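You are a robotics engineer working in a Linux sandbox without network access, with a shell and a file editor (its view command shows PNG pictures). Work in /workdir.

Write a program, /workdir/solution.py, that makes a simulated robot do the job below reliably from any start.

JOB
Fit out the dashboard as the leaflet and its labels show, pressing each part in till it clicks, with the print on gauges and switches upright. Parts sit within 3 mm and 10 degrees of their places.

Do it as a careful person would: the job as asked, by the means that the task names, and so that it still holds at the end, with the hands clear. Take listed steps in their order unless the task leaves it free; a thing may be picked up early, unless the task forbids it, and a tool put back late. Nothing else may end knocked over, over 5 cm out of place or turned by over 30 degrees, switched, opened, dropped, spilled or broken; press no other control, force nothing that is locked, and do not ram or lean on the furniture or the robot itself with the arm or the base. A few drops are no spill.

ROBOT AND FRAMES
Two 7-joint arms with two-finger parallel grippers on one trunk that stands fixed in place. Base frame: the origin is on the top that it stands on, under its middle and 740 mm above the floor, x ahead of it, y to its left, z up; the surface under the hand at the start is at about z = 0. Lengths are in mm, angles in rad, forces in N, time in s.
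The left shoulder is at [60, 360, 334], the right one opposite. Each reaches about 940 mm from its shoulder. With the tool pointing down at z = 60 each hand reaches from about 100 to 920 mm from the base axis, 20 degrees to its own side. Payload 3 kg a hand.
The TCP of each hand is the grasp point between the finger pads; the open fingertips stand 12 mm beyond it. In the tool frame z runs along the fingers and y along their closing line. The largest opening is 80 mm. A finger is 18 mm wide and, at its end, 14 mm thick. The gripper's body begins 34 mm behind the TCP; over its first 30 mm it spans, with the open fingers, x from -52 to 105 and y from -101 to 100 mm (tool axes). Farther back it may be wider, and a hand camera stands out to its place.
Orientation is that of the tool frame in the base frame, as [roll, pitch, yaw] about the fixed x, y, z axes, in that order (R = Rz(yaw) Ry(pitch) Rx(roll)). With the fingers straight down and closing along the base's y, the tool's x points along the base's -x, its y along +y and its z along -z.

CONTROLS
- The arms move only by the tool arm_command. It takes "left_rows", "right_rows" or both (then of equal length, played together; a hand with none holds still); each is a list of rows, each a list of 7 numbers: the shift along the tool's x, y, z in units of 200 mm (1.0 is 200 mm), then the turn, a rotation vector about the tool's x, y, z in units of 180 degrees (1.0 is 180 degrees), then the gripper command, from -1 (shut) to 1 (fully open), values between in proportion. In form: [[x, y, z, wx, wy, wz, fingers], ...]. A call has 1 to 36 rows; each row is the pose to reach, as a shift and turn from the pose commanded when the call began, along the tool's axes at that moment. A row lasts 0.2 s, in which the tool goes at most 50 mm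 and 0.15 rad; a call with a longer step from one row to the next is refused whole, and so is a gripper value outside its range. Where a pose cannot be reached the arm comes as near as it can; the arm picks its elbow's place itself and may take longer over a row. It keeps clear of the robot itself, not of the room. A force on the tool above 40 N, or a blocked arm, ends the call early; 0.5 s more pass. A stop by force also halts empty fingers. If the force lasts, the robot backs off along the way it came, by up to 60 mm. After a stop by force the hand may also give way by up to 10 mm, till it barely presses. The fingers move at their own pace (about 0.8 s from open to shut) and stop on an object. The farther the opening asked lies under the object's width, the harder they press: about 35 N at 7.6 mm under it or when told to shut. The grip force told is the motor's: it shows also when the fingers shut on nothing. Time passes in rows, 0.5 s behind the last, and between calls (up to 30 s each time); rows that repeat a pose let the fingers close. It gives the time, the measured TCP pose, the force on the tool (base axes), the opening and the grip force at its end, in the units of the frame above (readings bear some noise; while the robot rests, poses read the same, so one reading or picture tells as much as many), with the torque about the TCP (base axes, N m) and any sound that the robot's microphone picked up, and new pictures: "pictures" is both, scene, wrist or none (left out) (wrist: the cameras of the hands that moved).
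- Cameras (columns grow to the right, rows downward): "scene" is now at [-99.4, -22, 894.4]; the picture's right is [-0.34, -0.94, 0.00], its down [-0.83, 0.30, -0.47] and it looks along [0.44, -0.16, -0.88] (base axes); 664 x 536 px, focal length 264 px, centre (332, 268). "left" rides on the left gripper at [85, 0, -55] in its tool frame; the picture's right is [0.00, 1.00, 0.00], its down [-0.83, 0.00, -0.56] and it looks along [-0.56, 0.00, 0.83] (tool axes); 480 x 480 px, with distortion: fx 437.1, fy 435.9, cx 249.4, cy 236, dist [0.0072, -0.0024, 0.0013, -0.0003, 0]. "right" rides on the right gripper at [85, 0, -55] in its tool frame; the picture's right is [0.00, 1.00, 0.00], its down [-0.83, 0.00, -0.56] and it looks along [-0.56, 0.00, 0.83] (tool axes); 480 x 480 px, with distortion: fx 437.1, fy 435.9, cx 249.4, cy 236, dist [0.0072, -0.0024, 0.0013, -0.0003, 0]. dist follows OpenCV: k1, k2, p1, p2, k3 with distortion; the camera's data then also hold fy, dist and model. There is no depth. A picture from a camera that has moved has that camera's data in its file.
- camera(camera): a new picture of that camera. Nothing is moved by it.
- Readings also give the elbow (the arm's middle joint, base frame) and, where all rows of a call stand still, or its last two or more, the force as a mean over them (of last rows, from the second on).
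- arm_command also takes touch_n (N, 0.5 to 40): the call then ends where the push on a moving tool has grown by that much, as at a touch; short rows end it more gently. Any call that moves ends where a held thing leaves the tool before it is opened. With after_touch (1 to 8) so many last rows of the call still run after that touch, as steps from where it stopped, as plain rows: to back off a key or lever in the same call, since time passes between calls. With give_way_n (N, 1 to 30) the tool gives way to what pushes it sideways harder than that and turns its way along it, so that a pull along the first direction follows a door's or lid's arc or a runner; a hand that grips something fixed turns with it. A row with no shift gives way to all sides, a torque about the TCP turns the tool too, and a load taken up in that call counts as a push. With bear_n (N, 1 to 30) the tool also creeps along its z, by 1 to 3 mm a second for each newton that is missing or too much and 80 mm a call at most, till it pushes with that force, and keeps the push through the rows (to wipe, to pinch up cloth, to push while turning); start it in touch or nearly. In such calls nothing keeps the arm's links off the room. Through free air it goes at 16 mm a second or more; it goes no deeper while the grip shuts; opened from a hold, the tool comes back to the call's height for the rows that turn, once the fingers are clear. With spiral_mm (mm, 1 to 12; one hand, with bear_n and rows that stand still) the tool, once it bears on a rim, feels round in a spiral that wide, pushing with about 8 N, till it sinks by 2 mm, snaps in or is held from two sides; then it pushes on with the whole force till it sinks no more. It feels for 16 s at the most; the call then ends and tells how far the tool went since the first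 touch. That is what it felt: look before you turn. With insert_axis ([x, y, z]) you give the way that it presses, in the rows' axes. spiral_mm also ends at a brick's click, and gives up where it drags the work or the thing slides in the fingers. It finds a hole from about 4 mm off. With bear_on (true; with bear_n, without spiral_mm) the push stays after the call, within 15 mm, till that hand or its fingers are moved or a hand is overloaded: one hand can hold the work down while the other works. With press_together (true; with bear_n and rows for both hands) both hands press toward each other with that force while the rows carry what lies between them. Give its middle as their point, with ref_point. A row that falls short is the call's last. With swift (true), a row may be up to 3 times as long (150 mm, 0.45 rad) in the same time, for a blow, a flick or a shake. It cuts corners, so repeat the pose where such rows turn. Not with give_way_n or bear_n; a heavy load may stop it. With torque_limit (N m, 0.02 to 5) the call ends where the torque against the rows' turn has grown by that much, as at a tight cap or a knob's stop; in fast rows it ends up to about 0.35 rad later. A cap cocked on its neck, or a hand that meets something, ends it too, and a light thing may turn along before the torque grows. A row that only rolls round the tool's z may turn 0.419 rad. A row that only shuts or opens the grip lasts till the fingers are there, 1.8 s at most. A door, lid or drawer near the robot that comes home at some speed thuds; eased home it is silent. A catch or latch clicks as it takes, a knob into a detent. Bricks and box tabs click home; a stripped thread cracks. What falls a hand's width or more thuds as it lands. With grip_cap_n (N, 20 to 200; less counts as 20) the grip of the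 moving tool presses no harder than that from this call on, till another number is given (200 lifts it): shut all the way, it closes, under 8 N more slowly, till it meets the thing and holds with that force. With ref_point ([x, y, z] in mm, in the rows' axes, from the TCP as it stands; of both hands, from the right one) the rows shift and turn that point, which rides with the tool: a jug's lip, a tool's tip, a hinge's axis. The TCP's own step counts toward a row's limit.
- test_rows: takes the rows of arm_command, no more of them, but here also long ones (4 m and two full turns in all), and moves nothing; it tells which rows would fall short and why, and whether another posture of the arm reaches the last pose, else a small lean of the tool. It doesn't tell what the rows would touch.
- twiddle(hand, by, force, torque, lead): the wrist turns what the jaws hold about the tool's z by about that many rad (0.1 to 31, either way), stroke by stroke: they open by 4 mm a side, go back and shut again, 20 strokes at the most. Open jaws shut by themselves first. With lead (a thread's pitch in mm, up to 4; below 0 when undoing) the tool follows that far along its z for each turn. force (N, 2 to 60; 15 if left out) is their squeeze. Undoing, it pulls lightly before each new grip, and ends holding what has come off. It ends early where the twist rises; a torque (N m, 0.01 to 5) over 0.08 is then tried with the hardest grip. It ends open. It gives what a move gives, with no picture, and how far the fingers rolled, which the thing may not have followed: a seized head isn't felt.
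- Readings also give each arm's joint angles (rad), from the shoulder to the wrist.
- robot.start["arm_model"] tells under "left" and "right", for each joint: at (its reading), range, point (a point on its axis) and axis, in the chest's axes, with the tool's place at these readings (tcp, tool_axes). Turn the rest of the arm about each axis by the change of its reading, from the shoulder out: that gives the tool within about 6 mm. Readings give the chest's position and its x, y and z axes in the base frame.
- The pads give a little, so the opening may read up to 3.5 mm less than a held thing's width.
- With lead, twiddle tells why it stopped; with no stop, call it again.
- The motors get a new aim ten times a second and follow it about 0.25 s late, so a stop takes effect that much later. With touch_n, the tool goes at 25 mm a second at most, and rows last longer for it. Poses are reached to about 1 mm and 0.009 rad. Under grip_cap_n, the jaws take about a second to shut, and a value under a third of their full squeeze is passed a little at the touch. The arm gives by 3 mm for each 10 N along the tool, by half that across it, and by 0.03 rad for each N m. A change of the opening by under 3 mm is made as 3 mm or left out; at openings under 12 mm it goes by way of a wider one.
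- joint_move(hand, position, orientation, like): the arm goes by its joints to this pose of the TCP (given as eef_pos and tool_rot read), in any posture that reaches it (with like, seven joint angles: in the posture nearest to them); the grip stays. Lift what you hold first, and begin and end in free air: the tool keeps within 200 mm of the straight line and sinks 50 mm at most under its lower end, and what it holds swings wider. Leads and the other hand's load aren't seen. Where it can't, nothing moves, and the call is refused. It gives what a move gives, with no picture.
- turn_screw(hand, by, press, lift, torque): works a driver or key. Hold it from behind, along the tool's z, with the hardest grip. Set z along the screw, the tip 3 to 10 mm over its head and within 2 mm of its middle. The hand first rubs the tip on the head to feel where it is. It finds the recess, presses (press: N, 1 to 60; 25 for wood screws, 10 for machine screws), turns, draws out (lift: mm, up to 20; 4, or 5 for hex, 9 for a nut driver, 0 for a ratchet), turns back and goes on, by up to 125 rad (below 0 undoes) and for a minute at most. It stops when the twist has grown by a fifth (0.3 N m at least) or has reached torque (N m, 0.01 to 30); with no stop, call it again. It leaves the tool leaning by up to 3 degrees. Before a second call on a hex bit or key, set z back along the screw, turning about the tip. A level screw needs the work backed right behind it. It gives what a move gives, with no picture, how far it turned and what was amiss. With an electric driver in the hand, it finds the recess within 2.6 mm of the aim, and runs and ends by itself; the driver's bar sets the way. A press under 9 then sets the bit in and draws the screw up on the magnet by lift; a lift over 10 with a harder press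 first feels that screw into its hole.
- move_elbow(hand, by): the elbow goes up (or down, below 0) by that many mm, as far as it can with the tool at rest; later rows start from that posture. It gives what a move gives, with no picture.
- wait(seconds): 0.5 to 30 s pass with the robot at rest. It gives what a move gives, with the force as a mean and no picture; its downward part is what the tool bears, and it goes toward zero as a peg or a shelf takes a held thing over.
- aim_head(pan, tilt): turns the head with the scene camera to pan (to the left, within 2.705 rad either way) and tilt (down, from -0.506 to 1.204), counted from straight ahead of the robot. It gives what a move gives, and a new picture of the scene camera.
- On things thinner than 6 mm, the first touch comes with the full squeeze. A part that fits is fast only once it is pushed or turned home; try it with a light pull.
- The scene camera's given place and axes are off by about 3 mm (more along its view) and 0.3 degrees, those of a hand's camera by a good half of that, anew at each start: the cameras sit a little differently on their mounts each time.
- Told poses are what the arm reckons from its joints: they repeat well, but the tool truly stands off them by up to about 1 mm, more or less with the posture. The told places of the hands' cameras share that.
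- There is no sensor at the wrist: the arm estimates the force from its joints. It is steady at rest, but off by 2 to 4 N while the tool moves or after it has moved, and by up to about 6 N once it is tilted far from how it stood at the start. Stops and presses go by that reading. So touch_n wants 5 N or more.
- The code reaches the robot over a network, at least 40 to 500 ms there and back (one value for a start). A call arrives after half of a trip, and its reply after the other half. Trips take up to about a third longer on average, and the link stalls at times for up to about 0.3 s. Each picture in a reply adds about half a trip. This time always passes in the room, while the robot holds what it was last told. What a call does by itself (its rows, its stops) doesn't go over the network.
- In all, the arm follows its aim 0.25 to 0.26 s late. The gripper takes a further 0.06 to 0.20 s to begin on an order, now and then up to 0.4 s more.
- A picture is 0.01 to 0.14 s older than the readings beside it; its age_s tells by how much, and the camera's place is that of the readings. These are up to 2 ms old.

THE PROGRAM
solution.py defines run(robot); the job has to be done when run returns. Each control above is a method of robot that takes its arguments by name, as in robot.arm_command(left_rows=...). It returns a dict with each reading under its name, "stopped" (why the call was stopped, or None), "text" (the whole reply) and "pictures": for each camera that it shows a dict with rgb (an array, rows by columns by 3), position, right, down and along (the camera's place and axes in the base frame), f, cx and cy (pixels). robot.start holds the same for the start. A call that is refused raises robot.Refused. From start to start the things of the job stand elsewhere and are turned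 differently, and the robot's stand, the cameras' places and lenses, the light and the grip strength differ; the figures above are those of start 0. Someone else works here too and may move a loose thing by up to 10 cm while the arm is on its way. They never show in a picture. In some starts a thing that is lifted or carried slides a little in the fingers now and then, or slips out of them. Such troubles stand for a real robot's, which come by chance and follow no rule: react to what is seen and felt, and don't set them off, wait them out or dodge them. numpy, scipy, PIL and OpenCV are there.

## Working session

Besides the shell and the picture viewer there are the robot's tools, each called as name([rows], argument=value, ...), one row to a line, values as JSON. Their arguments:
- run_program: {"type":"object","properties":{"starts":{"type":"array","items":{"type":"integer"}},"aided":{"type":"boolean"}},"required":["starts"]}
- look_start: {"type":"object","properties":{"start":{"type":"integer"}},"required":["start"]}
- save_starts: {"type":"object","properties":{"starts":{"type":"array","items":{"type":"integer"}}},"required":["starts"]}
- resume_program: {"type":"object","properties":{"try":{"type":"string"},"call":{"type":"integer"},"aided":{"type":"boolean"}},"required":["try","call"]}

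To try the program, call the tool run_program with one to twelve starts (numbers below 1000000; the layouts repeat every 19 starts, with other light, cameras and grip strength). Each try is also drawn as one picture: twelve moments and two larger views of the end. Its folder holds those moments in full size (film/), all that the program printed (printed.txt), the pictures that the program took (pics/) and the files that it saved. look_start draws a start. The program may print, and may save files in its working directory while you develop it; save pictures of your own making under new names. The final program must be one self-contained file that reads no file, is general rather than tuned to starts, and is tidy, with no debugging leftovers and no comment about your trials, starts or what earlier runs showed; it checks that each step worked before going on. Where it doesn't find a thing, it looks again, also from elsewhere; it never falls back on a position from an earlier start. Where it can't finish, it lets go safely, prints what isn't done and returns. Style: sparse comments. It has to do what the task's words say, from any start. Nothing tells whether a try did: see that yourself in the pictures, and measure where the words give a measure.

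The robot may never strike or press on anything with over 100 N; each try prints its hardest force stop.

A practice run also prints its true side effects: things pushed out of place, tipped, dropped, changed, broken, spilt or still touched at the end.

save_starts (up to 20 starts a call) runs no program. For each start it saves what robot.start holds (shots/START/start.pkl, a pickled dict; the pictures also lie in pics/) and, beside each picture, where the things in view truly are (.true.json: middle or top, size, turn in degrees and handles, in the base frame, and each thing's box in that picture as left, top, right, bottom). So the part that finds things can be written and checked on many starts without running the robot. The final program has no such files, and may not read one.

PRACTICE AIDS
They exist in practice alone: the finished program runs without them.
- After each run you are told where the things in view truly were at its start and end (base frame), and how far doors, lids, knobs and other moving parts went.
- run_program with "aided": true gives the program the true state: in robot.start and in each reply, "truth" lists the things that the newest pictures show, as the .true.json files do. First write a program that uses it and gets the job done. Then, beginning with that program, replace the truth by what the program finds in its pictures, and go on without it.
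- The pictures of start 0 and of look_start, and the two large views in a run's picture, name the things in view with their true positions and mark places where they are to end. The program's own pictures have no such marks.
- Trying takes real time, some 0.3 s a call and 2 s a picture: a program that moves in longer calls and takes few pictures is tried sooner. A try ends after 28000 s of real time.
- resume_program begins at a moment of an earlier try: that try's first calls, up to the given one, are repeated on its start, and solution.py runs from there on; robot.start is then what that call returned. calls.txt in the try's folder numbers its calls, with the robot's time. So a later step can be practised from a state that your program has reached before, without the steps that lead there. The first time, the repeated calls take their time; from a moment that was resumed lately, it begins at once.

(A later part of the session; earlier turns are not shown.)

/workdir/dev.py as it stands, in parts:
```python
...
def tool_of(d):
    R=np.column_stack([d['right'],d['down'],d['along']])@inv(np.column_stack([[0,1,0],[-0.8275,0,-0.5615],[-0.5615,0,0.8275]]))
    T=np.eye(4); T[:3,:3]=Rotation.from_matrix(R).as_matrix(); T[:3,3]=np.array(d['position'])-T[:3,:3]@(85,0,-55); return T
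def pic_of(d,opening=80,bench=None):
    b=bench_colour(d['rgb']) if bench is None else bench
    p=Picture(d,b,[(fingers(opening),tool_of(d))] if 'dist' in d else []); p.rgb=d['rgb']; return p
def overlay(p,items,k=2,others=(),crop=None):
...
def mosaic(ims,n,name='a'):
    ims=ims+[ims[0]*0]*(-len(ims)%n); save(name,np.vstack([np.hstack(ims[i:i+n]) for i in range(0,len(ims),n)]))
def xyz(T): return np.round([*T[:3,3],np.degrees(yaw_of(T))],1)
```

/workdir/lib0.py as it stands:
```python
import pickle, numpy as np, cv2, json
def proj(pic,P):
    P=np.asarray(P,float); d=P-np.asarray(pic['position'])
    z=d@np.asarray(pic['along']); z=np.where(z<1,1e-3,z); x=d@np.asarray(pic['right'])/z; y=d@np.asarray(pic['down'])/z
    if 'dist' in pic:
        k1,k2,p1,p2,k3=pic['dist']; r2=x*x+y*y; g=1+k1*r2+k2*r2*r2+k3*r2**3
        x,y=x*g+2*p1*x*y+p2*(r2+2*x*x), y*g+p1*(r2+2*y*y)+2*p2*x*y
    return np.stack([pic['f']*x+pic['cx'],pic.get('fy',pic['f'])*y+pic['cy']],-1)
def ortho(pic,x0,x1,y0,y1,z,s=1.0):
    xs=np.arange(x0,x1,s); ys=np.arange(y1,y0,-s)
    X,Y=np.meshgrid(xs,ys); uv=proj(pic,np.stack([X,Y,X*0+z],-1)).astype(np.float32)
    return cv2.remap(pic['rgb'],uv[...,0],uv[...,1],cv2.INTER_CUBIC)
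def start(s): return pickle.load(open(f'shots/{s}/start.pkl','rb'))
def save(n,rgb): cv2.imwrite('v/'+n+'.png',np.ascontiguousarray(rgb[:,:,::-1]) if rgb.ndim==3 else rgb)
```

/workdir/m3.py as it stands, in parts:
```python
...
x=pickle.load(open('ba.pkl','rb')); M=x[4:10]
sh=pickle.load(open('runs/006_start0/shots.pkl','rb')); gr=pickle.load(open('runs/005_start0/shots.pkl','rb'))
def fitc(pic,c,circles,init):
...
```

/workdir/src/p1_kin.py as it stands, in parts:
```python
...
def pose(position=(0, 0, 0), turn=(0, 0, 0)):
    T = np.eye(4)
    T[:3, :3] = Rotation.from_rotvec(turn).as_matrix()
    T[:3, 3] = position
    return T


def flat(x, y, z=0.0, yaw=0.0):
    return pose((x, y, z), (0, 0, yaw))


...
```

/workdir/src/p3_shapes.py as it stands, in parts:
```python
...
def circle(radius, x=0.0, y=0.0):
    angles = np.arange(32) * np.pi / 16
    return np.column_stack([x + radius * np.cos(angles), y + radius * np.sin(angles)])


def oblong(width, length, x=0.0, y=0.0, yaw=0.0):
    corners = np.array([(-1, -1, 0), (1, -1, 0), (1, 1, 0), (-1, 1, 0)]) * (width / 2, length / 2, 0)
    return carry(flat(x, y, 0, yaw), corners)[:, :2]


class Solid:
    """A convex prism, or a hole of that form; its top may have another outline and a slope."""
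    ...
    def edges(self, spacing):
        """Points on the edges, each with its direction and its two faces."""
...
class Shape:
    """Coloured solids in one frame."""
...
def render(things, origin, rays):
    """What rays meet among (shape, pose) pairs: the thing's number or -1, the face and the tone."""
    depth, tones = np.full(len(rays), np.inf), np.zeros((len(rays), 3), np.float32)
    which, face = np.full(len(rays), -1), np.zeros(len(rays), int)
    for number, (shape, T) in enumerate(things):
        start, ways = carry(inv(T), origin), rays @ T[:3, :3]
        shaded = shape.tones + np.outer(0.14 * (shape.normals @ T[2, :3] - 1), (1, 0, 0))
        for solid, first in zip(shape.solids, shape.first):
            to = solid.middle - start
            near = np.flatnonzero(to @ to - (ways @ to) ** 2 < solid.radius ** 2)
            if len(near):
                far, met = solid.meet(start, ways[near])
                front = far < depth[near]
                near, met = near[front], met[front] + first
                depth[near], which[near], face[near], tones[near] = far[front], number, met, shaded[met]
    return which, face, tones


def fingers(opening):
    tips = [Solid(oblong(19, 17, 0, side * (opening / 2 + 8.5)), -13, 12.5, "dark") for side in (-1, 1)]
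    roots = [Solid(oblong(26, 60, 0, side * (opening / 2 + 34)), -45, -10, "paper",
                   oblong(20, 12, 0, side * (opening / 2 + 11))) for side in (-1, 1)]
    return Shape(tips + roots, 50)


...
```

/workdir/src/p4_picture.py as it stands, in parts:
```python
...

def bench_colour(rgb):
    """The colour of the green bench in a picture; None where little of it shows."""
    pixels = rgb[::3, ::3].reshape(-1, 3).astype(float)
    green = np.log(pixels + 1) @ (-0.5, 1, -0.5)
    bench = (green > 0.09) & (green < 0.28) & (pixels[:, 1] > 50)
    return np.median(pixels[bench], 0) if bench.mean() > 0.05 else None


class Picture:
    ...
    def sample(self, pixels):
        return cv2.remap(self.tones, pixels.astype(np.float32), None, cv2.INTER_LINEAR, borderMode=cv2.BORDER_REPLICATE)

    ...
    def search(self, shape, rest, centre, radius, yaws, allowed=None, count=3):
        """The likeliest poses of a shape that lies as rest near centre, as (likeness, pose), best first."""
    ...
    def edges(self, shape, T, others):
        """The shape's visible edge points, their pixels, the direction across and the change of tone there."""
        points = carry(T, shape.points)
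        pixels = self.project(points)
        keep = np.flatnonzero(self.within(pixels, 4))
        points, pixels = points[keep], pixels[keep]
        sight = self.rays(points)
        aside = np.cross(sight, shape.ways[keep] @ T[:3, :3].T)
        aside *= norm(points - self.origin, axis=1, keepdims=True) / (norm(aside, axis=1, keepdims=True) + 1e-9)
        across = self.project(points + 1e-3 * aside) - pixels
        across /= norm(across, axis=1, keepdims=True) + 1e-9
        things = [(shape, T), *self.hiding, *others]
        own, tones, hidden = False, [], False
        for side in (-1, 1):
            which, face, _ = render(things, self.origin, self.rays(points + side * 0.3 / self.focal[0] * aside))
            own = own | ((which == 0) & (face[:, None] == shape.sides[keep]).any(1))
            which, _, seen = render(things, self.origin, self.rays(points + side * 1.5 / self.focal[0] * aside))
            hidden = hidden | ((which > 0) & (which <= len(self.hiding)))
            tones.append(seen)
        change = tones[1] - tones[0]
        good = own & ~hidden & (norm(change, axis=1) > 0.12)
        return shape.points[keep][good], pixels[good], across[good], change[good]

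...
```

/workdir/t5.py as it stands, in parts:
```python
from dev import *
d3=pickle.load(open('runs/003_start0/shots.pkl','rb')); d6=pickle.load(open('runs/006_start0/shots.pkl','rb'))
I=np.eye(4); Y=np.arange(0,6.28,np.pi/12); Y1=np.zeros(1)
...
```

View /workdir/v/a.png

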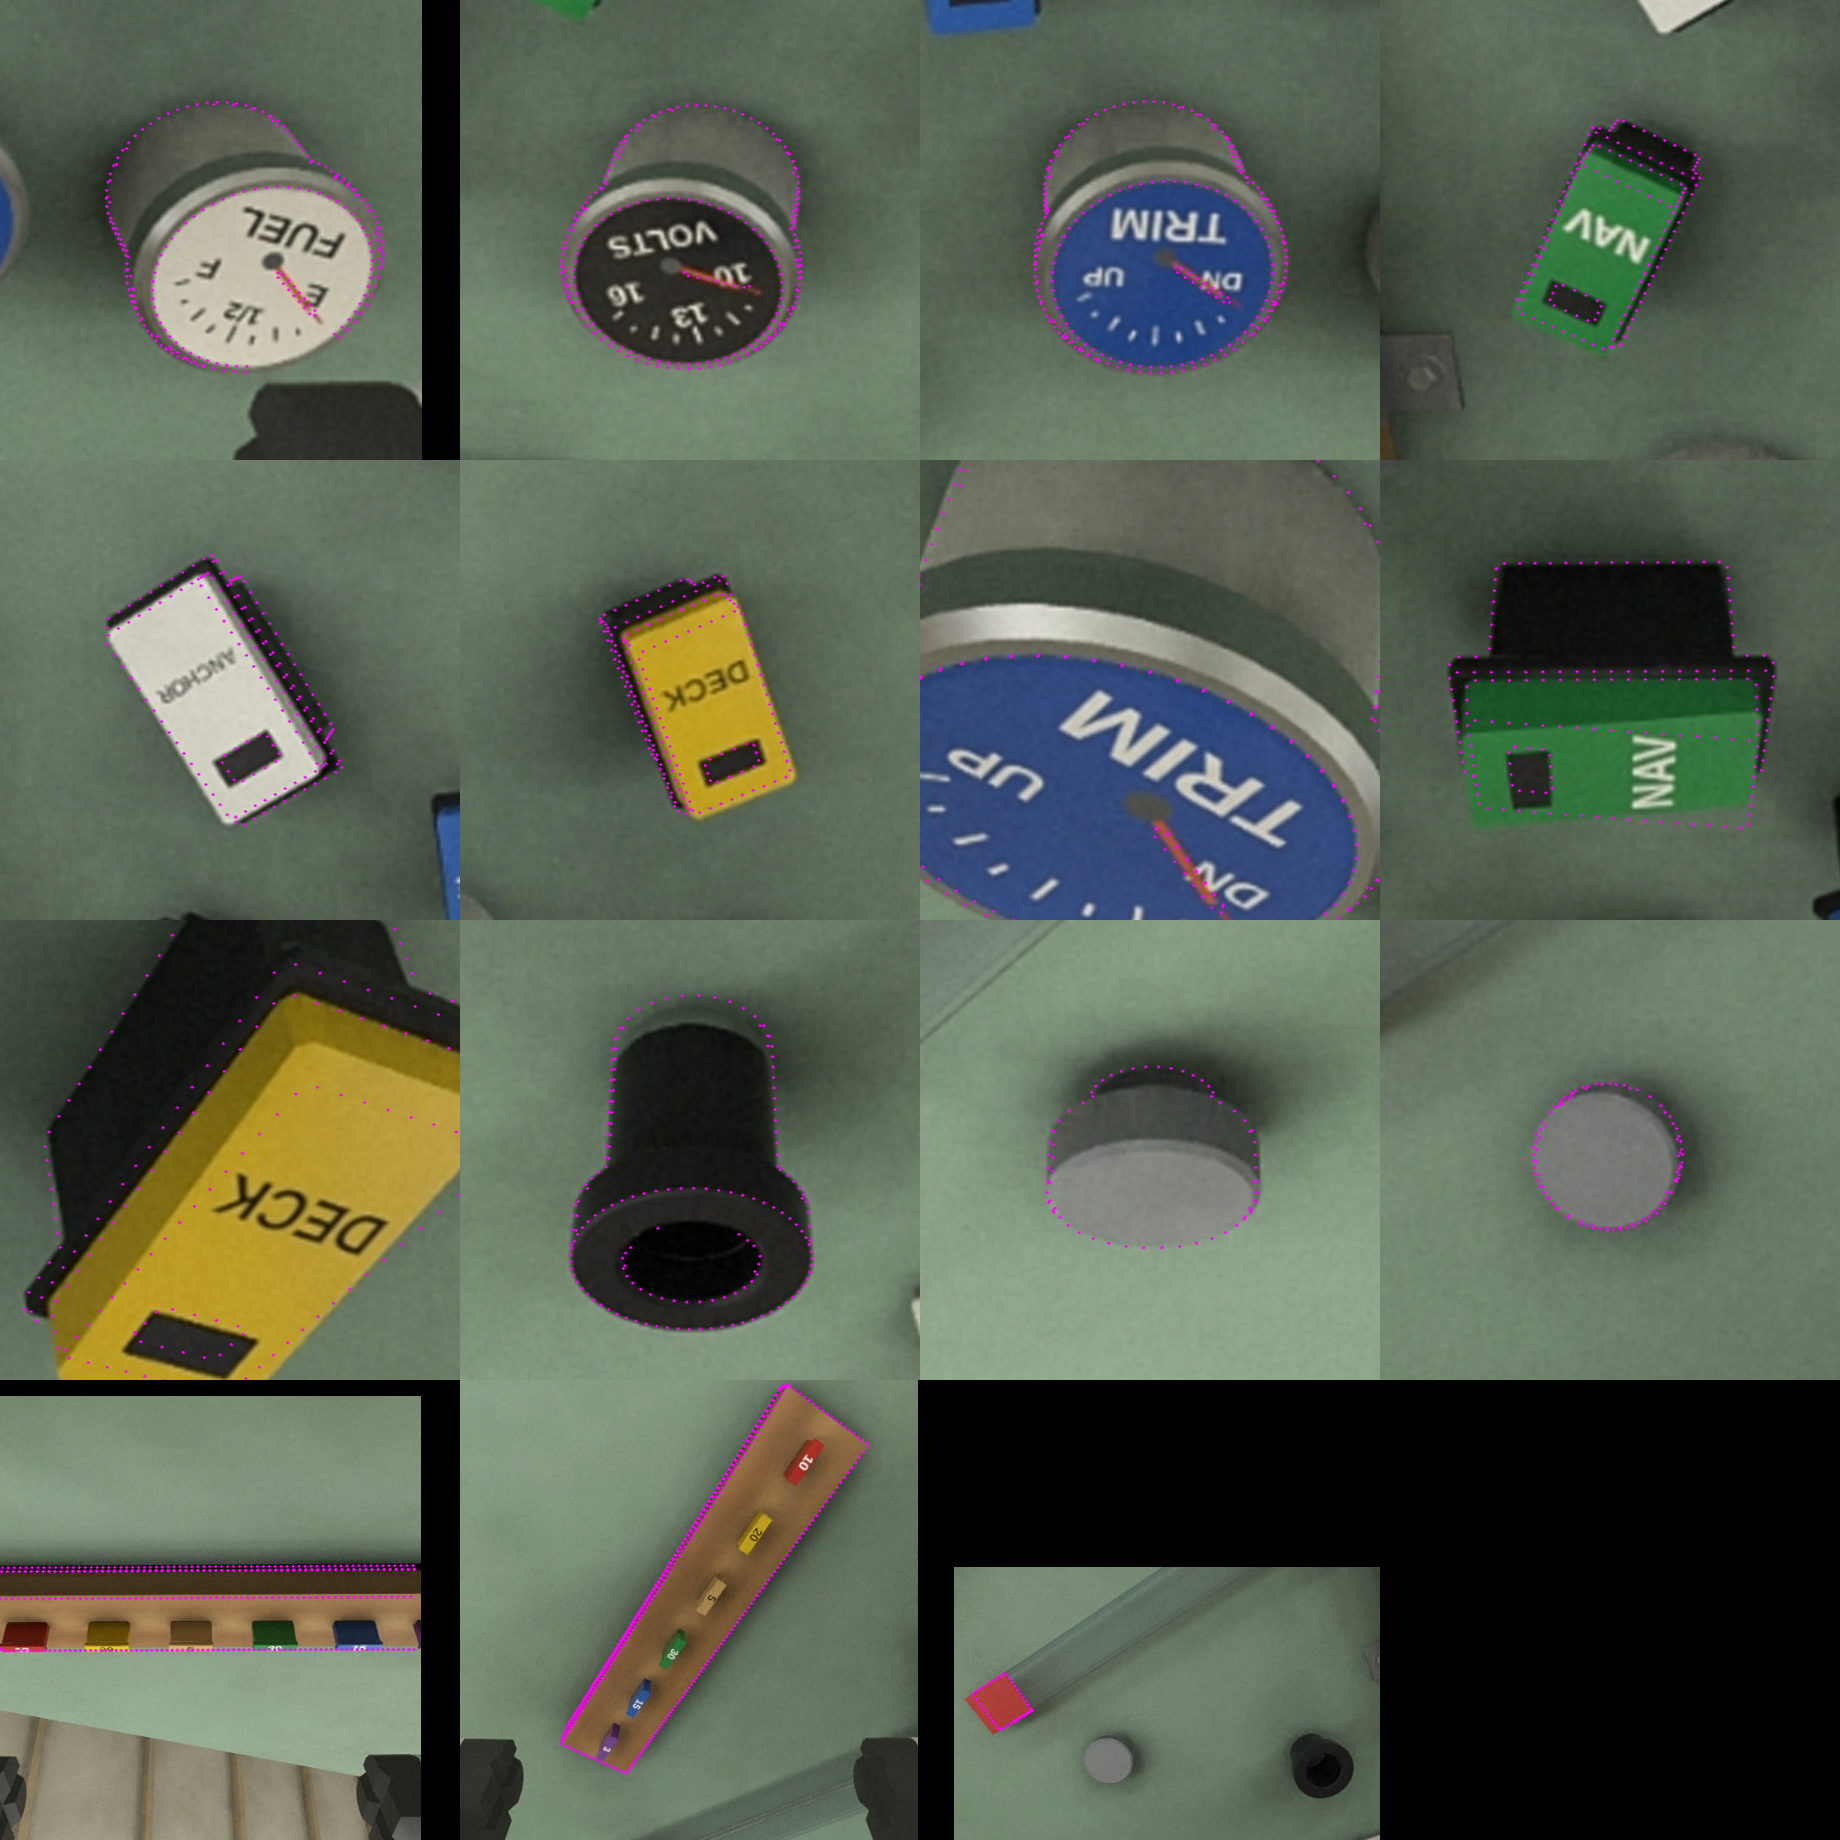

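```bash
cd /workdir && cat > t6.py <<'EOF'
from dev import *
d3=pickle.load(open('runs/003_start0/shots.pkl','rb')); d6=pickle.load(open('runs/006_start0/shots.pkl','rb')); d7=pickle.load(open('runs/007_start0/shots.pkl','rb')); d5=pickle.load(open('runs/005_start0/shots.pkl','rb'))
B=np.array([97,112,93.]); r=np.radians
def resid(p,shape,T):
    pts,px,ac,ch=p.edges(shape,T,()); steps=np.arange(-6,7); c=norm(ch,axis=1,keepdims=True)
    rise=np.sum(np.gradient(p.sample(px[:,None]+steps[:,None]*ac[:,None]),axis=1)*ch[:,None],2)/c**2
    rise=cv2.resize(np.clip(rise*4,0,1.3).astype(np.float32),(13*5,len(px)),interpolation=cv2.INTER_CUBIC); k=np.exp(-((np.arange(65)-32)/5)**2/2/0.8**2)
    w=np.minimum(c[:,0],.4); return (rise@k/k.sum())@w/w.sum()
def calib(make,x0,views,names):
    x=np.array(x0,float); poses=[v[2] for v in views]
    def score(x,refit):
        s=0
        for i,(p,col,T,sp) in enumerate(views):
            sh=make(col,*x)
            if refit: poses[i],q=p.fit(sh,poses[i],sp*refit)
            s+=resid(p,sh,poses[i])
        return s/len(views)
    for st in (1,1,.5,.5,.25,.25,.12,.12,.12):
        best=score(x,min(1,st*2))
        for i in range(len(x)):
            if names[i][0]=='_': continue
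            for sg in (1,-1):
                while True:
                    y=x.copy(); y[i]+=sg*st; s=score(y,0)
                    if s>best+1e-4: x,best=y,s
                    else: break
    print(round(best,3),{n:round(float(v),2) for n,v in zip(names,x)}); print([xyz(T).tolist() for T in poses])
    return [overlay(p,[(make(col,*x),T)],2,crop=230) for (p,col,_,_),T in zip(views,poses)]
S=np.array([1.5,1.5,.7,.004,.004,.04]); H=np.array([1.5,1.5,1.5,.02,.02,.03]); R=S*(1,1,1,1,1,0); HR=H*(1,1,1,1,1,0)
def held(d,z,dy=-np.pi/2): return tool_of(d)@pose(turn=(0,np.pi,0))@flat(0,0,-z,dy)
def P(d,o=80): return pic_of(d,o,B)
ims=[]
if 'sw' in sys.argv:
  def sw(c,bw,bl,f0,f1,fw,fl,rw,rl,rl2,h,sl,ww,wl,wy,ry):
    return Shape([Solid(oblong(bw,bl),0,f0,'black'),Solid(oblong(fw,fl),f0,f1,'black'),Solid(oblong(rw,rl),f1,h,c,oblong(rw,rl2,0,ry),sl/20),Solid(oblong(ww,wl,0,wy),h+1,h+.1,'black',slope=sl/20)])
  V=[(P(d6['switch2']),'green',flat(310.8,-126.4,0,r(-73)),S),(P(d6['switch2']),'white',flat(245,-167,0,r(-16)),S),(P(d6['gauge']),'yellow',flat(167,-28,0,r(-20)),S),(P(d6['switch']),'yellow',flat(167,-28,0,r(-20)),S),(P(d3[9]),'blue',flat(236,-99,0,r(-39)),S),(P(d7['switch_grip'],23),'green',held(d7['switch_grip'],36.7,np.pi/2),H),(P(d3[9]),'white',flat(245,-168,0,r(-16)),S),(P(d7['switch_grip'],23),'white',flat(245,-168,0,r(-16)),S)]
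  ims+=calib(sw,[20.6,36.4,22,25,25,47,21.4,42,41,34.5,2,11.5,6,12,0],V,'bw bl f0 f1 fw fl rw rl rl2 h sl ww wl wy ry'.split())
if 'g' in sys.argv:
  def g(c,br,z0,z1,zr,z2,r2,fr,top,nx,ny,na):
    return Shape([Solid(circle(br),0,z0,'steel'),Solid(circle(zr),z0,z1,'steel'),Solid(circle(zr),z1,top-.2,'steel',circle(r2)),Solid(circle(fr),top-.2,top,c),Solid(oblong(1.4,16,nx,ny,na/20),top,top+.2,'orange')])
  V=[(P(d6['gauge']),'blue',flat(264,-12,0,r(-48)),S),(P(d6['gauge']),'white',flat(214,57,0,r(-62)),S),(P(d6['switch2']),'dark',flat(365,-50,0,r(-32)),S),(P(d3[9]),'blue',flat(263,-12,0,r(-48)),S),(P(d3[9]),'dark',flat(365,-52,0,r(-32)),S),(P(d7['gauge_grip'],57),'white',held(d7['gauge_grip'],37.8,np.pi/2),H),(P(d6['switch']),'blue',flat(264,-12,0,r(-48)),S),(P(d6['switch']),'white',flat(214,57,0,r(-62)),S)]
  ims+=calib(g,[25.5,32,37,29,0,27,25.2,40,-9.5,1,21],V,'br z0 z1 zr _ r2 fr _top nx ny na'.split())
mosaic(ims,4)
EOF
sed -i 's/0.14 \* (shape.normals/0.25 * (shape.normals/' src/p3_shapes.py; time python t6.py sw g
```

```text
0.709 {'bw': 19.1, 'bl': 35.4, 'f0': 23.0, 'f1': 25.0, 'fw': 23.87, 'fl': 46.62, 'rw': 21.4, 'rl': 41.26, 'rl2': 42.88, 'h': 34.5, 'sl': 2.0, 'ww': 11.5, 'wl': 6.0, 'wy': 12.0, 'ry': 0.0}
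[[310.8, -126.8, 0.1, -72.6], [245.4, -166.3, -0.0, -15.7], [167.6, -28.1, -1.3, -20.4], [165.6, -25.0, 0.2, -20.4], [234.9, -99.0, 1.0, -39.2], [308.2, -130.0, 3.7, 106.8], [244.8, -168.0, -0.5, -15.6], [244.8, -169.7, 1.5, -15.8]]
0.796 {'br': 27.38, 'z0': 32.87, 'z1': 37.12, 'zr': 28.88, '_': 0.0, 'r2': 25.25, 'fr': 25.2, '_top': 40.0, 'nx': -9.5, 'ny': 1.0, 'na': 19.62}
[[265.0, -11.6, -0.7, -48.1], [215.3, 58.2, -0.8, -61.9], [366.2, -48.0, 0.7, -34.1], [262.8, -10.9, -1.7, -50.6], [365.7, -51.1, -2.2, -31.9], [214.2, 57.2, -2.1, 117.9], [262.6, -7.4, -0.2, -47.8], [212.7, 61.5, 0.9, -60.8]]<string>:442: RuntimeWarning: invalid value encountered in divide

real	0m34.299s
user	0m41.072s
sys	0m0.180s
```

View /workdir/v/a.png

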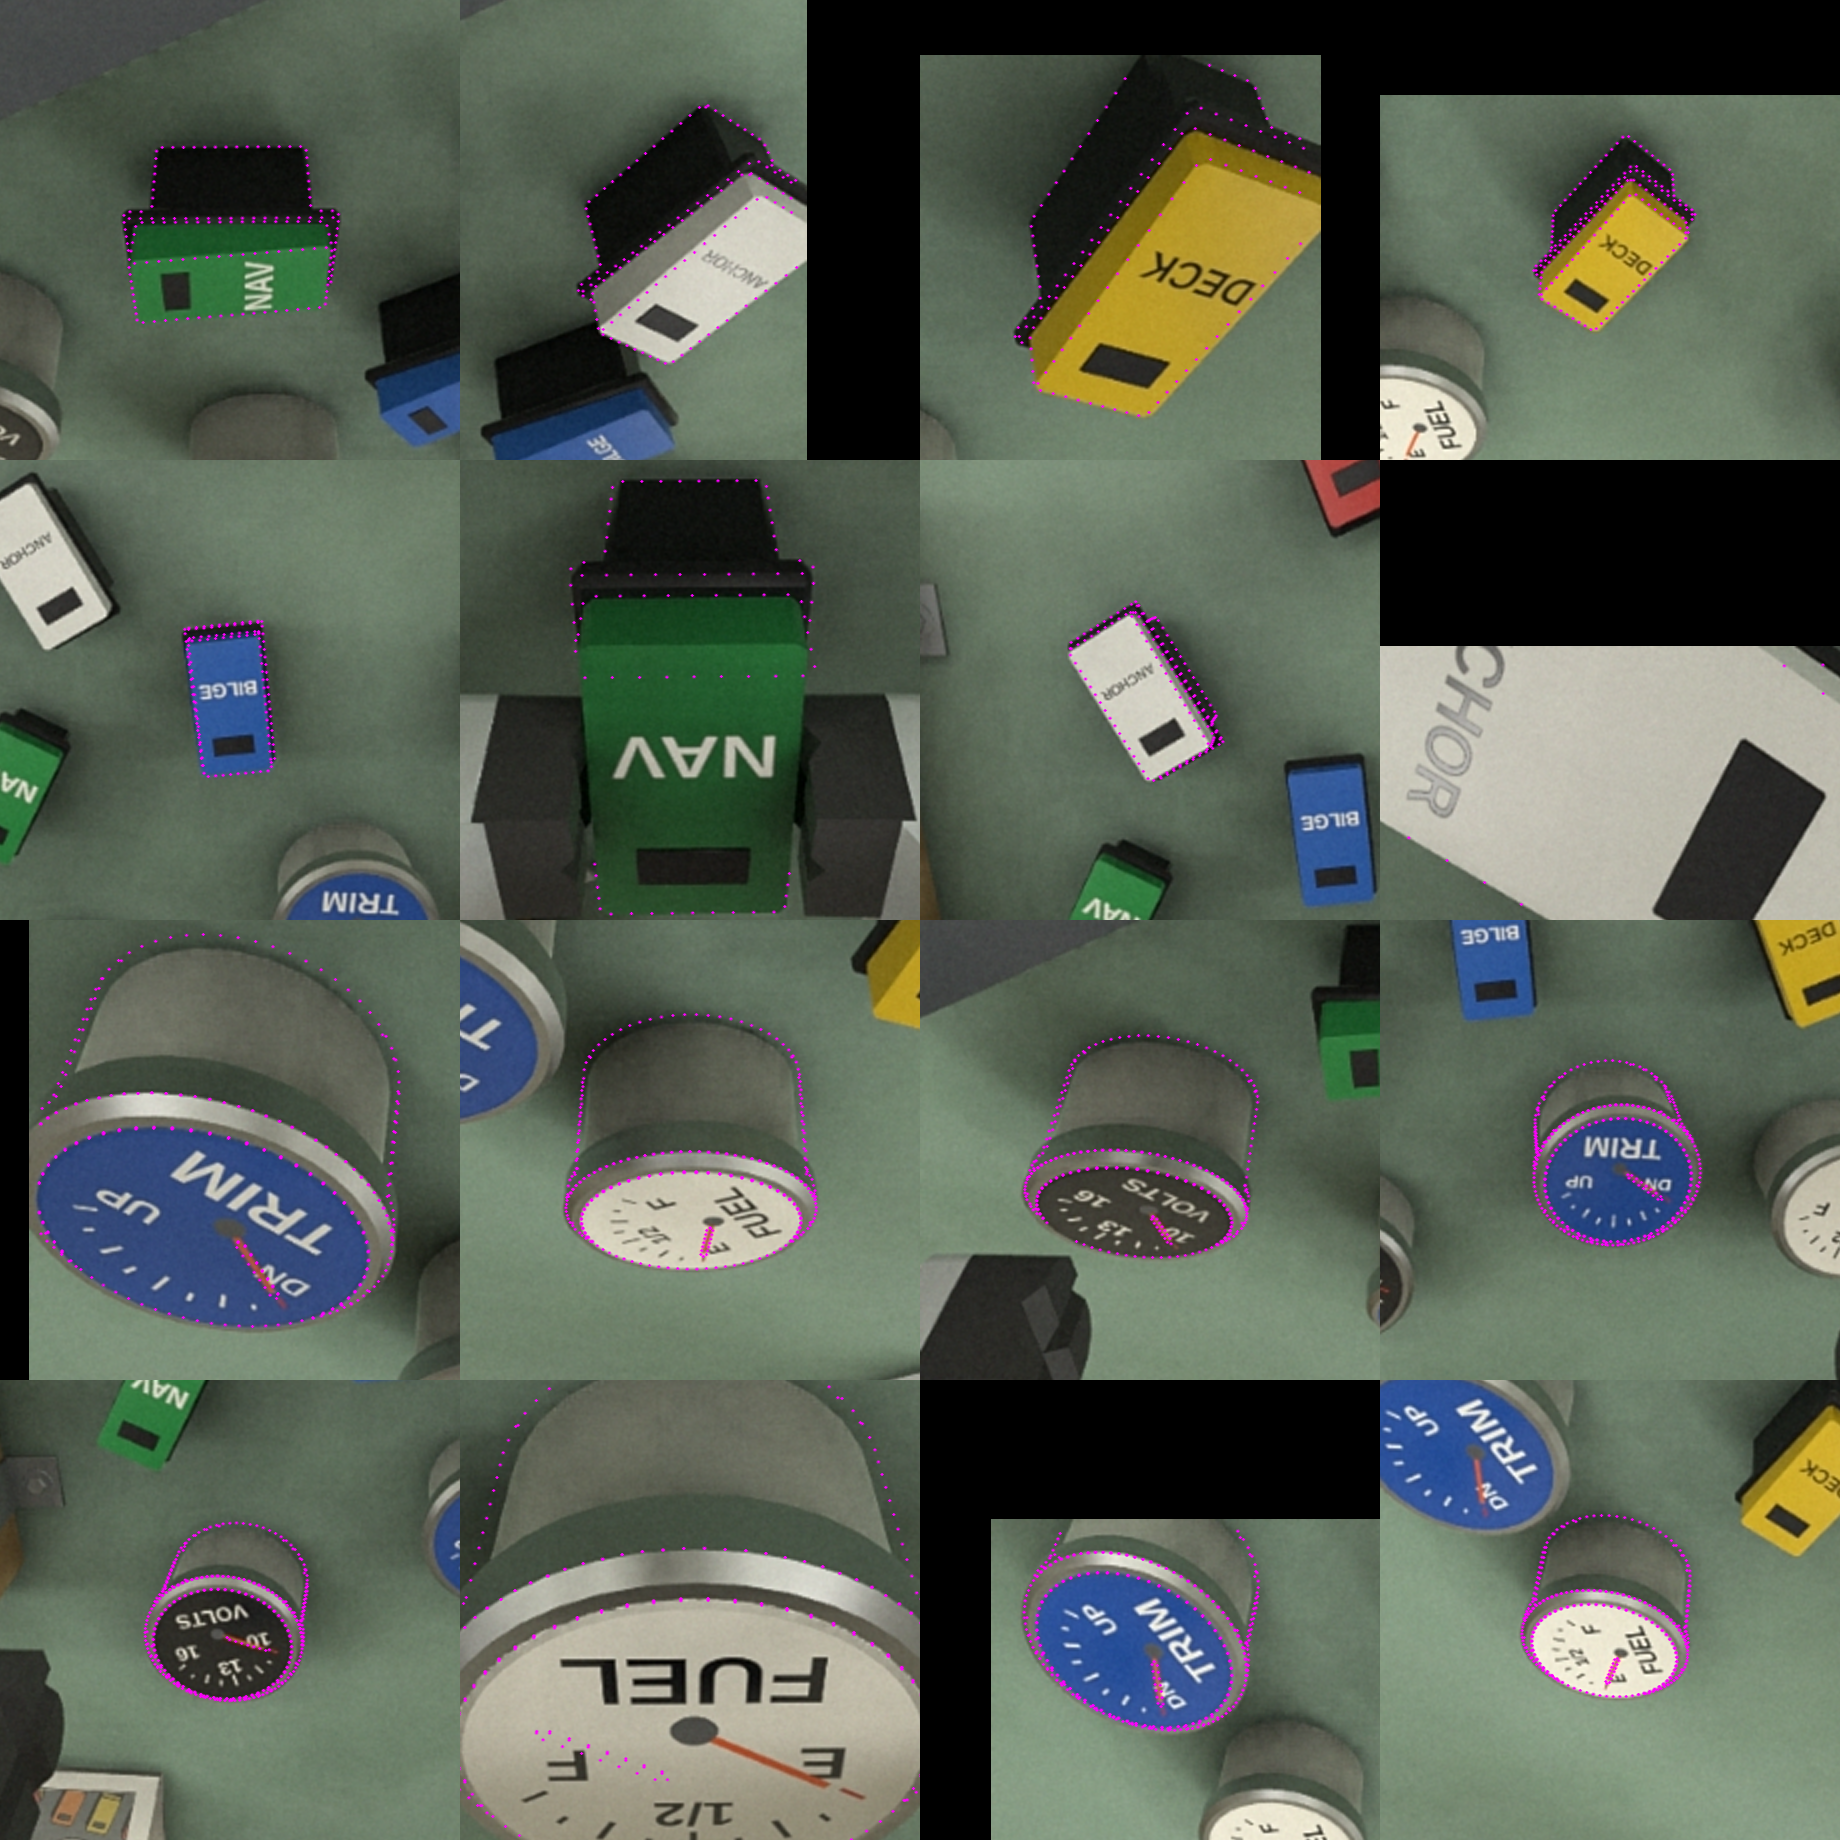

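```bash
cd /workdir && cat m2.py | head -60; python -c "
import pickle;print(pickle.load(open('ba.pkl','rb')))" | cut -c1-900
```

```text
from lib0 import *
from scipy.spatial.transform import Rotation as Rot
from scipy.optimize import least_squares
def rect(u,v,w,h,z,step=2.0,trim=1.0):
    P=[];N=[]
    for n,t,a,b in (((1,0),(0,1),w,h),((-1,0),(0,1),w,h),((0,1),(1,0),h,w),((0,-1),(1,0),h,w)):
        for s in np.linspace(-1,1,max(2,int((round(b0(b))-2*trim)/step)+1)):
            s=s*(b/2-trim)
            P.append([u+n[0]*a/2+t[0]*s,v+n[1]*a/2+t[1]*s,z]); N.append([*n,0])
    return np.array(P),np.array(N,float)
b0=lambda b:b
def rectn(u,v,w,h,z,nw,nh,trim=1.2):
    P=[];N=[]
    for n,t,a,b,k in (((1,0),(0,1),w,h,nh),((-1,0),(0,1),w,h,nh),((0,1),(1,0),h,w,nw),((0,-1),(1,0),h,w,nw)):
        s=np.linspace(-1,1,k)*(b/2-trim) if k>1 else np.zeros(k)
        P.append(np.stack([u+n[0]*a/2+t[0]*s,v+n[1]*a/2+t[1]*s,z+0*s],1)); N.append(np.tile([*n,0.],(k,1)))
    return np.vstack(P),np.vstack(N)
def circ(u,v,r,z,n=40):
    a=np.arange(n)*2*np.pi/n; N=np.stack([np.cos(a),np.sin(a),0*a],1); return N*r+[u,v,z],N
G=dict(W=300,H=215,gu=-99.5,gp=73,gv=65.5,gr=26,ou=115,ov=67.6,orad=14.2,su=121,sv=-8,sr=11.2,wu=-119.5,wp=39,wv=-8.2,ww=21.6,wh=37,bv=-50.3,bw=22.5,bh=3.3,bz=0.2,bu=-119.5,lv=-100,lw=24.5,lh=10.7,fu=-119.5,fv=-78,fz=9,fw=15.6,fh=3,ku=-22,kw=222,kh=18,kv=-78)
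def model(g):
    L=[(rectn(0,0,g['W'],g['H'],0,30,20,8),0)]
    for k in range(3): L.append((circ(g['gu']+k*g['gp'],g['gv'],g['gr'],0),1))
    L.append((circ(g['ou'],g['ov'],g['orad'],0,24),1)); L.append((circ(g['su'],g['sv'],g['sr'],0,24),1))
    for k in range(6):
        u=k*g['wp']
        L.append((rectn(g['wu']+u,g['wv'],g['ww'],g['wh'],0,6,10),1))
        L.append((rectn(g['bu']+u,g['bv'],g['bw'],g['bh'],g['bz'],6,1),0))
        L.append((rectn(g['bu']+u,g['lv'],g['lw'],g['lh'],g['bz'],6,3),0))
        L.append((rectn(g['fu']+u,g['fv'],g['fw'],g['fh'],g['fz'],6,1),1))
    L.append((rectn(g['ku'],g['kv'],g['kw'],g['kh'],g['fz'],30,4),2))
    return np.vstack([l[0][0] for l in L]),np.vstack([l[0][1] for l in L]),np.concatenate([[l[1]]*len(l[0][0]) for l in L])
def adj(pic,m,e=None):
    R=np.stack([pic['right'],pic['down'],pic['along']],1); q=dict(pic); p=pic['position']+R@m[:3]; R=R@Rot.from_rotvec(m[3:]/1000).as_matrix()
    if e is not None: p=p+e[:3]; R=Rot.from_rotvec(e[3:]/1000).as_matrix()@R
    q.update(position=p,right=R[:,0],down=R[:,1],along=R[:,2]); return q
def search(pic,P,N,T,rng):
    p=proj(pic,P); t=proj(pic,P+T*0.5)-p; t/=np.linalg.norm(t,axis=1)[:,None]; n=np.stack([t[:,1],-t[:,0]],1)
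    n*=np.sign(((proj(pic,P+N*0.5)-p)*n).sum(1))[:,None]
    s=np.arange(-rng-1,rng+1.01,0.25); im=cv2.GaussianBlur(pic['rgb'].astype(np.float32),(0,0),0.6)
    prof=0
    for o in (-1,0,1):
        q=(p[:,None]+n[:,None]*s[None,:,None]+o*t[:,None]).astype(np.float32); prof=prof+cv2.remap(im,q[...,0],q[...,1],cv2.INTER_CUBIC)/3
    g=np.linalg.norm(prof[:,4:]-prof[:,:-4],axis=2); s=s[2:-2]; k=g.argmax(1); i=np.arange(len(k)); kk=k.clip(1,len(s)-2)
    a,b,c=g[i,kk-1],g[i,kk],g[i,kk+1]; d=s[kk]+0.25*0.5*(a-c)/np.minimum(a-2*b+c,-1e-6)
    ok=(k==kk)&(b>8)&(p>4).all(1)&(p<475).all(1)&~((p[:,1]>352)&((p[:,0]<95)|(p[:,0]>405)))
    return p+n*d[:,None],n,ok
if __name__=='__main__':
  sh=pickle.load(open('runs/006_start0/shots.pkl','rb')); pics=[sh['panel%d'%k] for k in range(11)]
  names=list(G); x=np.r_[455+(-15.4+6)*.7071,-315+(15.4+6)*.7071,46,-45,np.zeros(6),np.zeros(2),[G[k] for k in names],np.zeros(66)]; ng=len(names)
  def world(x):
    P,N,K=model(dict(zip(names,x[12:12+ng]))); R=Rot.from_euler('z',x[3],degrees=True).as_matrix(); return P@R.T+x[:3],N@R.T,K
  def cam(x,i):
    q=adj(pics[i],x[4:10],x[12+ng+6*i:][:6]); return q
  for rng in (4,3,2,1.5,1.5):
    P,N,K=world(x); obs=[]
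    for i in range(11):
        c=cam(x,i); q,n,ok=search(c,P,N,np.cross(N,[0,0,1]),rng); f=((c['position']-P)*N).sum(1)
        ok&=(K==0)|((K==1)&(f>0))|((K==2)&(f<0)); obs.append((q[ok],n[ok],ok))
    def res(x):
[ 4.49119357e+02 -3.00590462e+02  4.54457857e+01 -4.51514470e+01
  3.41920477e-01 -1.91926902e-01 -1.00008026e+00 -2.39380007e+00
 -2.63517494e+00  3.33945116e+00 -7.75784518e-18 -5.36157749e-18
  3.00218218e+02  2.16204851e+02 -9.99923790e+01  7.30628321e+01
  6.60596918e+01  2.61228665e+01  1.15154209e+02  6.79530046e+01
  1.41738757e+01  1.21198172e+02 -8.08211327e+00  1.12498868e+01
 -1.20043441e+02  3.90436221e+01 -8.01973769e+00  2.16201380e+01
  3.73260191e+01 -5.00995564e+01  2.21346748e+01  3.09919397e+00
  4.76164262e-01 -1.20045147e+02 -1.00117068e+02  2.41709249e+01
  1.06147569e+01 -1.20027505e+02 -7.81215524e+01  9.03240997e+00
  1.59324016e+01  3.38023025e+00 -2.24760547e+01  2.24203188e+02
  1.81175447e+01 -7.80557065e+01 -7.87428023e-02 -7.69976924e-02
  5.17818093e-02 -1.64218589e+00  1.74464522e-01 -1.22876316e-01
  2.65669247e-02  4.76985566e-02 -1.30619361e-01  2.67983167e-01
 -1.20305376e+00 -9.26923315e-01 -6.91915204e-02 -4.35082010e-02
 -1.92332110e-01 -1.07518255e+00 -4.12108967e-02  4.95722393e-01
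 -5.71675612e-02  4.56925685e-02  3.74165750e-02 -3.60794455e+00
 -8.93908807e-02  9.03432011e-02  1.00762387e-01  1.49608805e-01
  4.29714185e-01 -7.35508321e-02 -1.08076012e-01 -1.21644494e-01
  7.73690738e-02 -3.62173561e-02  4.85892688e-01 -1.14083055e-01
 -2.51378450e-01 -4.41636089e-01 -1.19931574e-01  1.14873482e-01
  1.10737947e-01 -1.54179702e-01  2.65985105e-01 -2.19760781e-01
 -3.65548396e-02  6.72135829e-02 -4.31606242e-02  5.72383304e-02
  3.22311642e-02  1.05508036e-01  7.25383010e-02 -3.69786628e-02
  1.96990545e-02  5.38123054e-02 -2.39923065e-01 -2.56633236e-01
  4.86307649e-02 -2.75054341e-01 -1.83935740e-01 -7.66968312e-01
 -6.23235087e-01  1.45180776e+00  1.95987022e-02 -3.77740645e-02
 -1.11037788e-01 -8.29773093e-03 -2.60683422e+00  1.11920698e+00]
```

```bash
cd /workdir && python - <<'EOF'
import re
s=open('src/p4_picture.py').read()
s=s.replace("""        own, tones, hidden = False, [], False
""","""        own, inner, hidden, tones = False, True, False, []
""").replace("""            hidden = hidden | ((which > 0) & (which <= len(self.hiding)))
""","""            inner, hidden = inner & (which == 0), hidden | ((which > 0) & (which <= len(self.hiding)))
""").replace("""        good = own & ~hidden""","""        change[:, 0] -= np.clip(change[:, 0], -SHADOW, SHADOW) * ~inner
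        good = own & ~hidden""").replace("def bench_colour","SHADOW = 0.22  # a step in lightness at an outline that shade alone can undo\n\n\ndef bench_colour")
open('src/p4_picture.py','w').write(s)
s=open('t6.py').read()
s=s[:s.index("ims=[]\nif 'sw'")]
s=s.replace("def P(d,o=80): return pic_of(d,o,B)","""from m2 import adj
M=pickle.load(open('ba.pkl','rb'))[4:10]
def P(d,o=80):
    p=pic_of(adj(d,M),o,B); p.hiding=[(fingers(o),tool_of(d))]; return p""")
s+='''ims=[]
if 'sw' in sys.argv:
  def sw(c,bw,bl,tw,tl,f0,f1,fw,fl,rw,rl,h,sl,ww,wl,wy,ry,r0):
    return Shape([Solid(oblong(bw,bl),0,f0,'black',oblong(tw,tl)),Solid(oblong(fw,fl),f0,f1,'black'),Solid(oblong(rw,rl,0,r0),f1,h,c,oblong(rw,rl,0,ry),sl/20),Solid(oblong(ww,wl,0,wy),h,h+.1,'black',slope=sl/20)])
  V=[(P(d6['switch2']),'green',flat(310.8,-126.4,0,r(-73)),S),(P(d6['switch2']),'white',flat(245,-167,0,r(-16)),S),(P(d6['gauge']),'yellow',flat(167,-28,0,r(-20)),S),(P(d6['switch']),'yellow',flat(167,-28,0,r(-20)),S),(P(d3[9]),'blue',flat(236,-99,0,r(-39)),S),(P(d7['switch_grip'],23),'green',held(d7['switch_grip'],36.7),H),(P(d3[9]),'white',flat(245,-168,0,r(-16)),S),(P(d6['switch2']),'blue',flat(236,-99,0,r(-39)),S)]
  ims+=calib(sw,[20.6,36.4,20.6,36.4,22,25,24.5,47,21.4,42,34.5,2,11.5,6,12,-.5,0],V,'bw bl tw tl f0 f1 fw fl rw rl h sl ww wl wy ry r0'.split())
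if 'g' in sys.argv:
  def g(c,br,z0,z1,zr,z2,r2,fr,top,nx,ny,na):
    return Shape([Solid(circle(br),0,z0,'steel'),Solid(circle(zr),z0,z1,'steel'),Solid(circle(zr),z1,top-.2,'steel',circle(r2)),Solid(circle(fr),top-.2,top,c),Solid(oblong(1.4,16,nx,ny,na/20),top,top+.2,'orange')])
  V=[(P(d6['gauge']),'blue',flat(264,-12,0,r(-48)),S),(P(d6['gauge']),'white',flat(214,57,0,r(-62)),S),(P(d6['switch2']),'dark',flat(365,-50,0,r(-32)),S),(P(d3[9]),'blue',flat(263,-12,0,r(-48)),S),(P(d3[9]),'dark',flat(365,-52,0,r(-32)),S),(P(d7['gauge_grip'],57),'white',held(d7['gauge_grip'],37.8),H),(P(d6['switch']),'blue',flat(264,-12,0,r(-48)),S),(P(d6['switch']),'white',flat(214,57,0,r(-62)),S)]
  ims+=calib(g,[25.5,32,37,29,0,27,25.2,40,-9.5,1,21],V,'br z0 z1 zr _ r2 fr top nx ny na'.split())
if 'o' in sys.argv:
  def o(c,br,z0,fr,top,hr,tip): return Shape([Solid(circle(br),0,tip,'steel'),Solid(circle(br),tip,z0,'black'),Solid(circle(fr),z0,top,'black'),Solid(circle(hr),20,top+.01,'hollow',hole=True)])
  V=[(P(d6['outlet']),0,flat(684,-385),R),(P(d3[7]),0,flat(684,-385),R),(P(d7['outlet_grip'],35),0,held(d7['outlet_grip'],44),HR),(P(d5['outlet1'],35),0,held(d5['outlet1'],44),HR*2)]
  ims+=calib(o,[13.7,36,18,44,10.3,3],V,'br z0 fr top hr tip'.split())
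  def s(c,br,z0,cr,z1,rr,z2,top,r2): return Shape([Solid(circle(br),0,z0,'black'),Solid(circle(cr),z0,z1,'yellow'),Solid(circle(rr),z1,z2,'red'),Solid(circle(rr),z2,top,'red',circle(r2))])
  T=P(d6['stop']).search(STOP,np.eye(4),np.array([800,-400.]),120,np.zeros(1))[0][1]
  V=[(P(d6['stop']),0,T,R),(P(d3[7]),0,T,R),(P(d7['stop_grip'],29),0,held(d7['stop_grip'],36),HR),(P(d6['outlet']),0,T,R)]
  ims+=calib(s,[10.7,26,15.4,33,12,41,44,8],V,'br z0 cr z1 rr z2 top r2'.split())
  def c(_,pr,z0,hr,z1,top,r2): return Shape([Solid(circle(pr),0,z0,'grey'),Solid(circle(hr),z0,z1,'grey'),Solid(circle(hr),z1,top,'grey',circle(r2))])
  V=[(P(d6['cap']),0,flat(731,-511),R),(P(d3[7]),0,flat(731,-511),R),(P(d7['cap_grip'],29),0,held(d7['cap_grip'],17),HR),(P(d6['coverend']),0,flat(731,-511),R)]
  ims+=calib(c,[9.8,8,15.7,16.5,18,14.7],V,'pr z0 hr z1 top r2'.split())
if 'f' in sys.argv:
  C=['red','yellow','tan','green','blue','purple']
  def f(_,L,W,rb,h,bw,bt,z0,lw,lt,top,pitch):
    return Shape([Solid(oblong(L,W),0,rb,'black'),Solid(oblong(L,W),rb,h,'wood')]+[s for k,c in enumerate(C) for s in (Solid(oblong(bw,bt,(k-2.5)*pitch),h,z0,c),Solid(oblong(lw,lt,(k-2.5)*pitch),z0,top,c))])
  T=flat(523.5,-617.7,0,r(-12)); S2=S*(1,1,1,1,1,.3)
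  V=[(P(d6['fuse']),0,T,S2),(P(d6['fuse_end']),0,T,S2),(P(d3[8]),0,T,S2),(P(d7['fuse_grip'],4),0,T,S2)]
  ims+=calib(f,[222,44,2,16,18,3.8,27,19,5,29,36],V,'L W rb h bw bt z0 lw lt top _pitch'.split())
mosaic(ims,4)
'''
open('t6.py','w').write(s)
EOF
time python t6.py sw g; cp v/a.png v/b.png; python t6.py o f
```

```text
0.802 {'bw': 19.48, 'bl': 35.28, 'tw': 18.1, 'tl': 36.02, 'f0': 22.5, 'f1': 25.25, 'fw': 24.38, 'fl': 47.0, 'rw': 22.4, 'rl': 42.25, 'h': 34.26, 'sl': 2.0, 'ww': 12.5, 'wl': 5.5, 'wy': 12.12, 'ry': -0.13, 'r0': -0.12}
[[311.1, -126.8, 0.6, -73.0], [245.1, -165.9, 0.4, -16.1], [167.4, -28.5, -0.3, -20.6], [165.5, -24.4, 0.3, -20.2], [235.6, -99.0, 1.6, -39.1], [310.3, -129.7, -0.2, -73.5], [245.1, -168.1, 0.3, -15.9], [235.8, -95.5, 0.8, -39.6]]
0.881 {'br': 25.74, 'z0': 37.0, 'z1': 37.5, 'zr': 29.0, '_': 0.0, 'r2': 27.0, 'fr': 25.2, 'top': 40.0, 'nx': -8.76, 'ny': 0.76, 'na': 18.74}
[[264.8, -12.7, 0.1, -47.4], [215.5, 57.1, 0.1, -61.1], [366.9, -49.0, 1.7, -33.1], [263.5, -11.1, -0.8, -49.3], [366.5, -51.6, -1.0, -33.1], [213.9, 57.2, -0.8, -61.3], [262.7, -8.5, 1.0, -47.3], [213.2, 61.5, 1.2, -61.1]]
0.543 {'br': 13.06, 'z0': 35.75, 'fr': 18.0, 'top': 43.75, 'hr': 10.43, 'tip': 5.47}
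[[685.1, -385.2, -1.1, 0.0], [683.4, -384.4, -1.3, -0.0], [685.5, -381.9, 2.6, -70.2], [291.5, 31.3, 343.4, 180.0]]
0.702 {'br': 10.7, 'z0': 25.88, 'cr': 15.28, 'z1': 33.88, 'rr': 12.0, 'z2': 40.76, 'top': 44.12, 'r2': 8.25}
[[848.4, -393.5, -0.8, 0.0], [846.2, -393.1, -1.1, -0.0], [848.6, -391.6, 3.2, -70.2], [849.4, -394.5, -0.6, 0.0]]
0.758 {'pr': 8.92, 'z0': 7.75, 'hr': 15.7, 'z1': 16.5, 'top': 18.0, 'r2': 14.7}
[[730.0, -511.6, 1.5, 0.0], [730.4, -510.7, 1.7, 0.0], [734.1, -509.7, 3.1, -70.2], [729.7, -511.8, 1.1, -0.0]]
0.858 {'L': 222.0, 'W': 44.0, 'rb': 3.12, 'h': 15.5, 'bw': 17.25, 'bt': 3.55, 'z0': 26.12, 'lw': 19.0, 'lt': 5.0, 'top': 28.0, '_pitch': 36.0}
[[522.7, -618.2, -0.3, -11.9], [522.9, -620.0, 0.6, -12.0], [523.0, -618.6, 0.3, -11.9], [522.7, -618.0, -0.3, -11.9]]<string>:442: RuntimeWarning: invalid value encountered in divide

real	0m43.916s
user	0m51.349s
sys	0m0.256s
```

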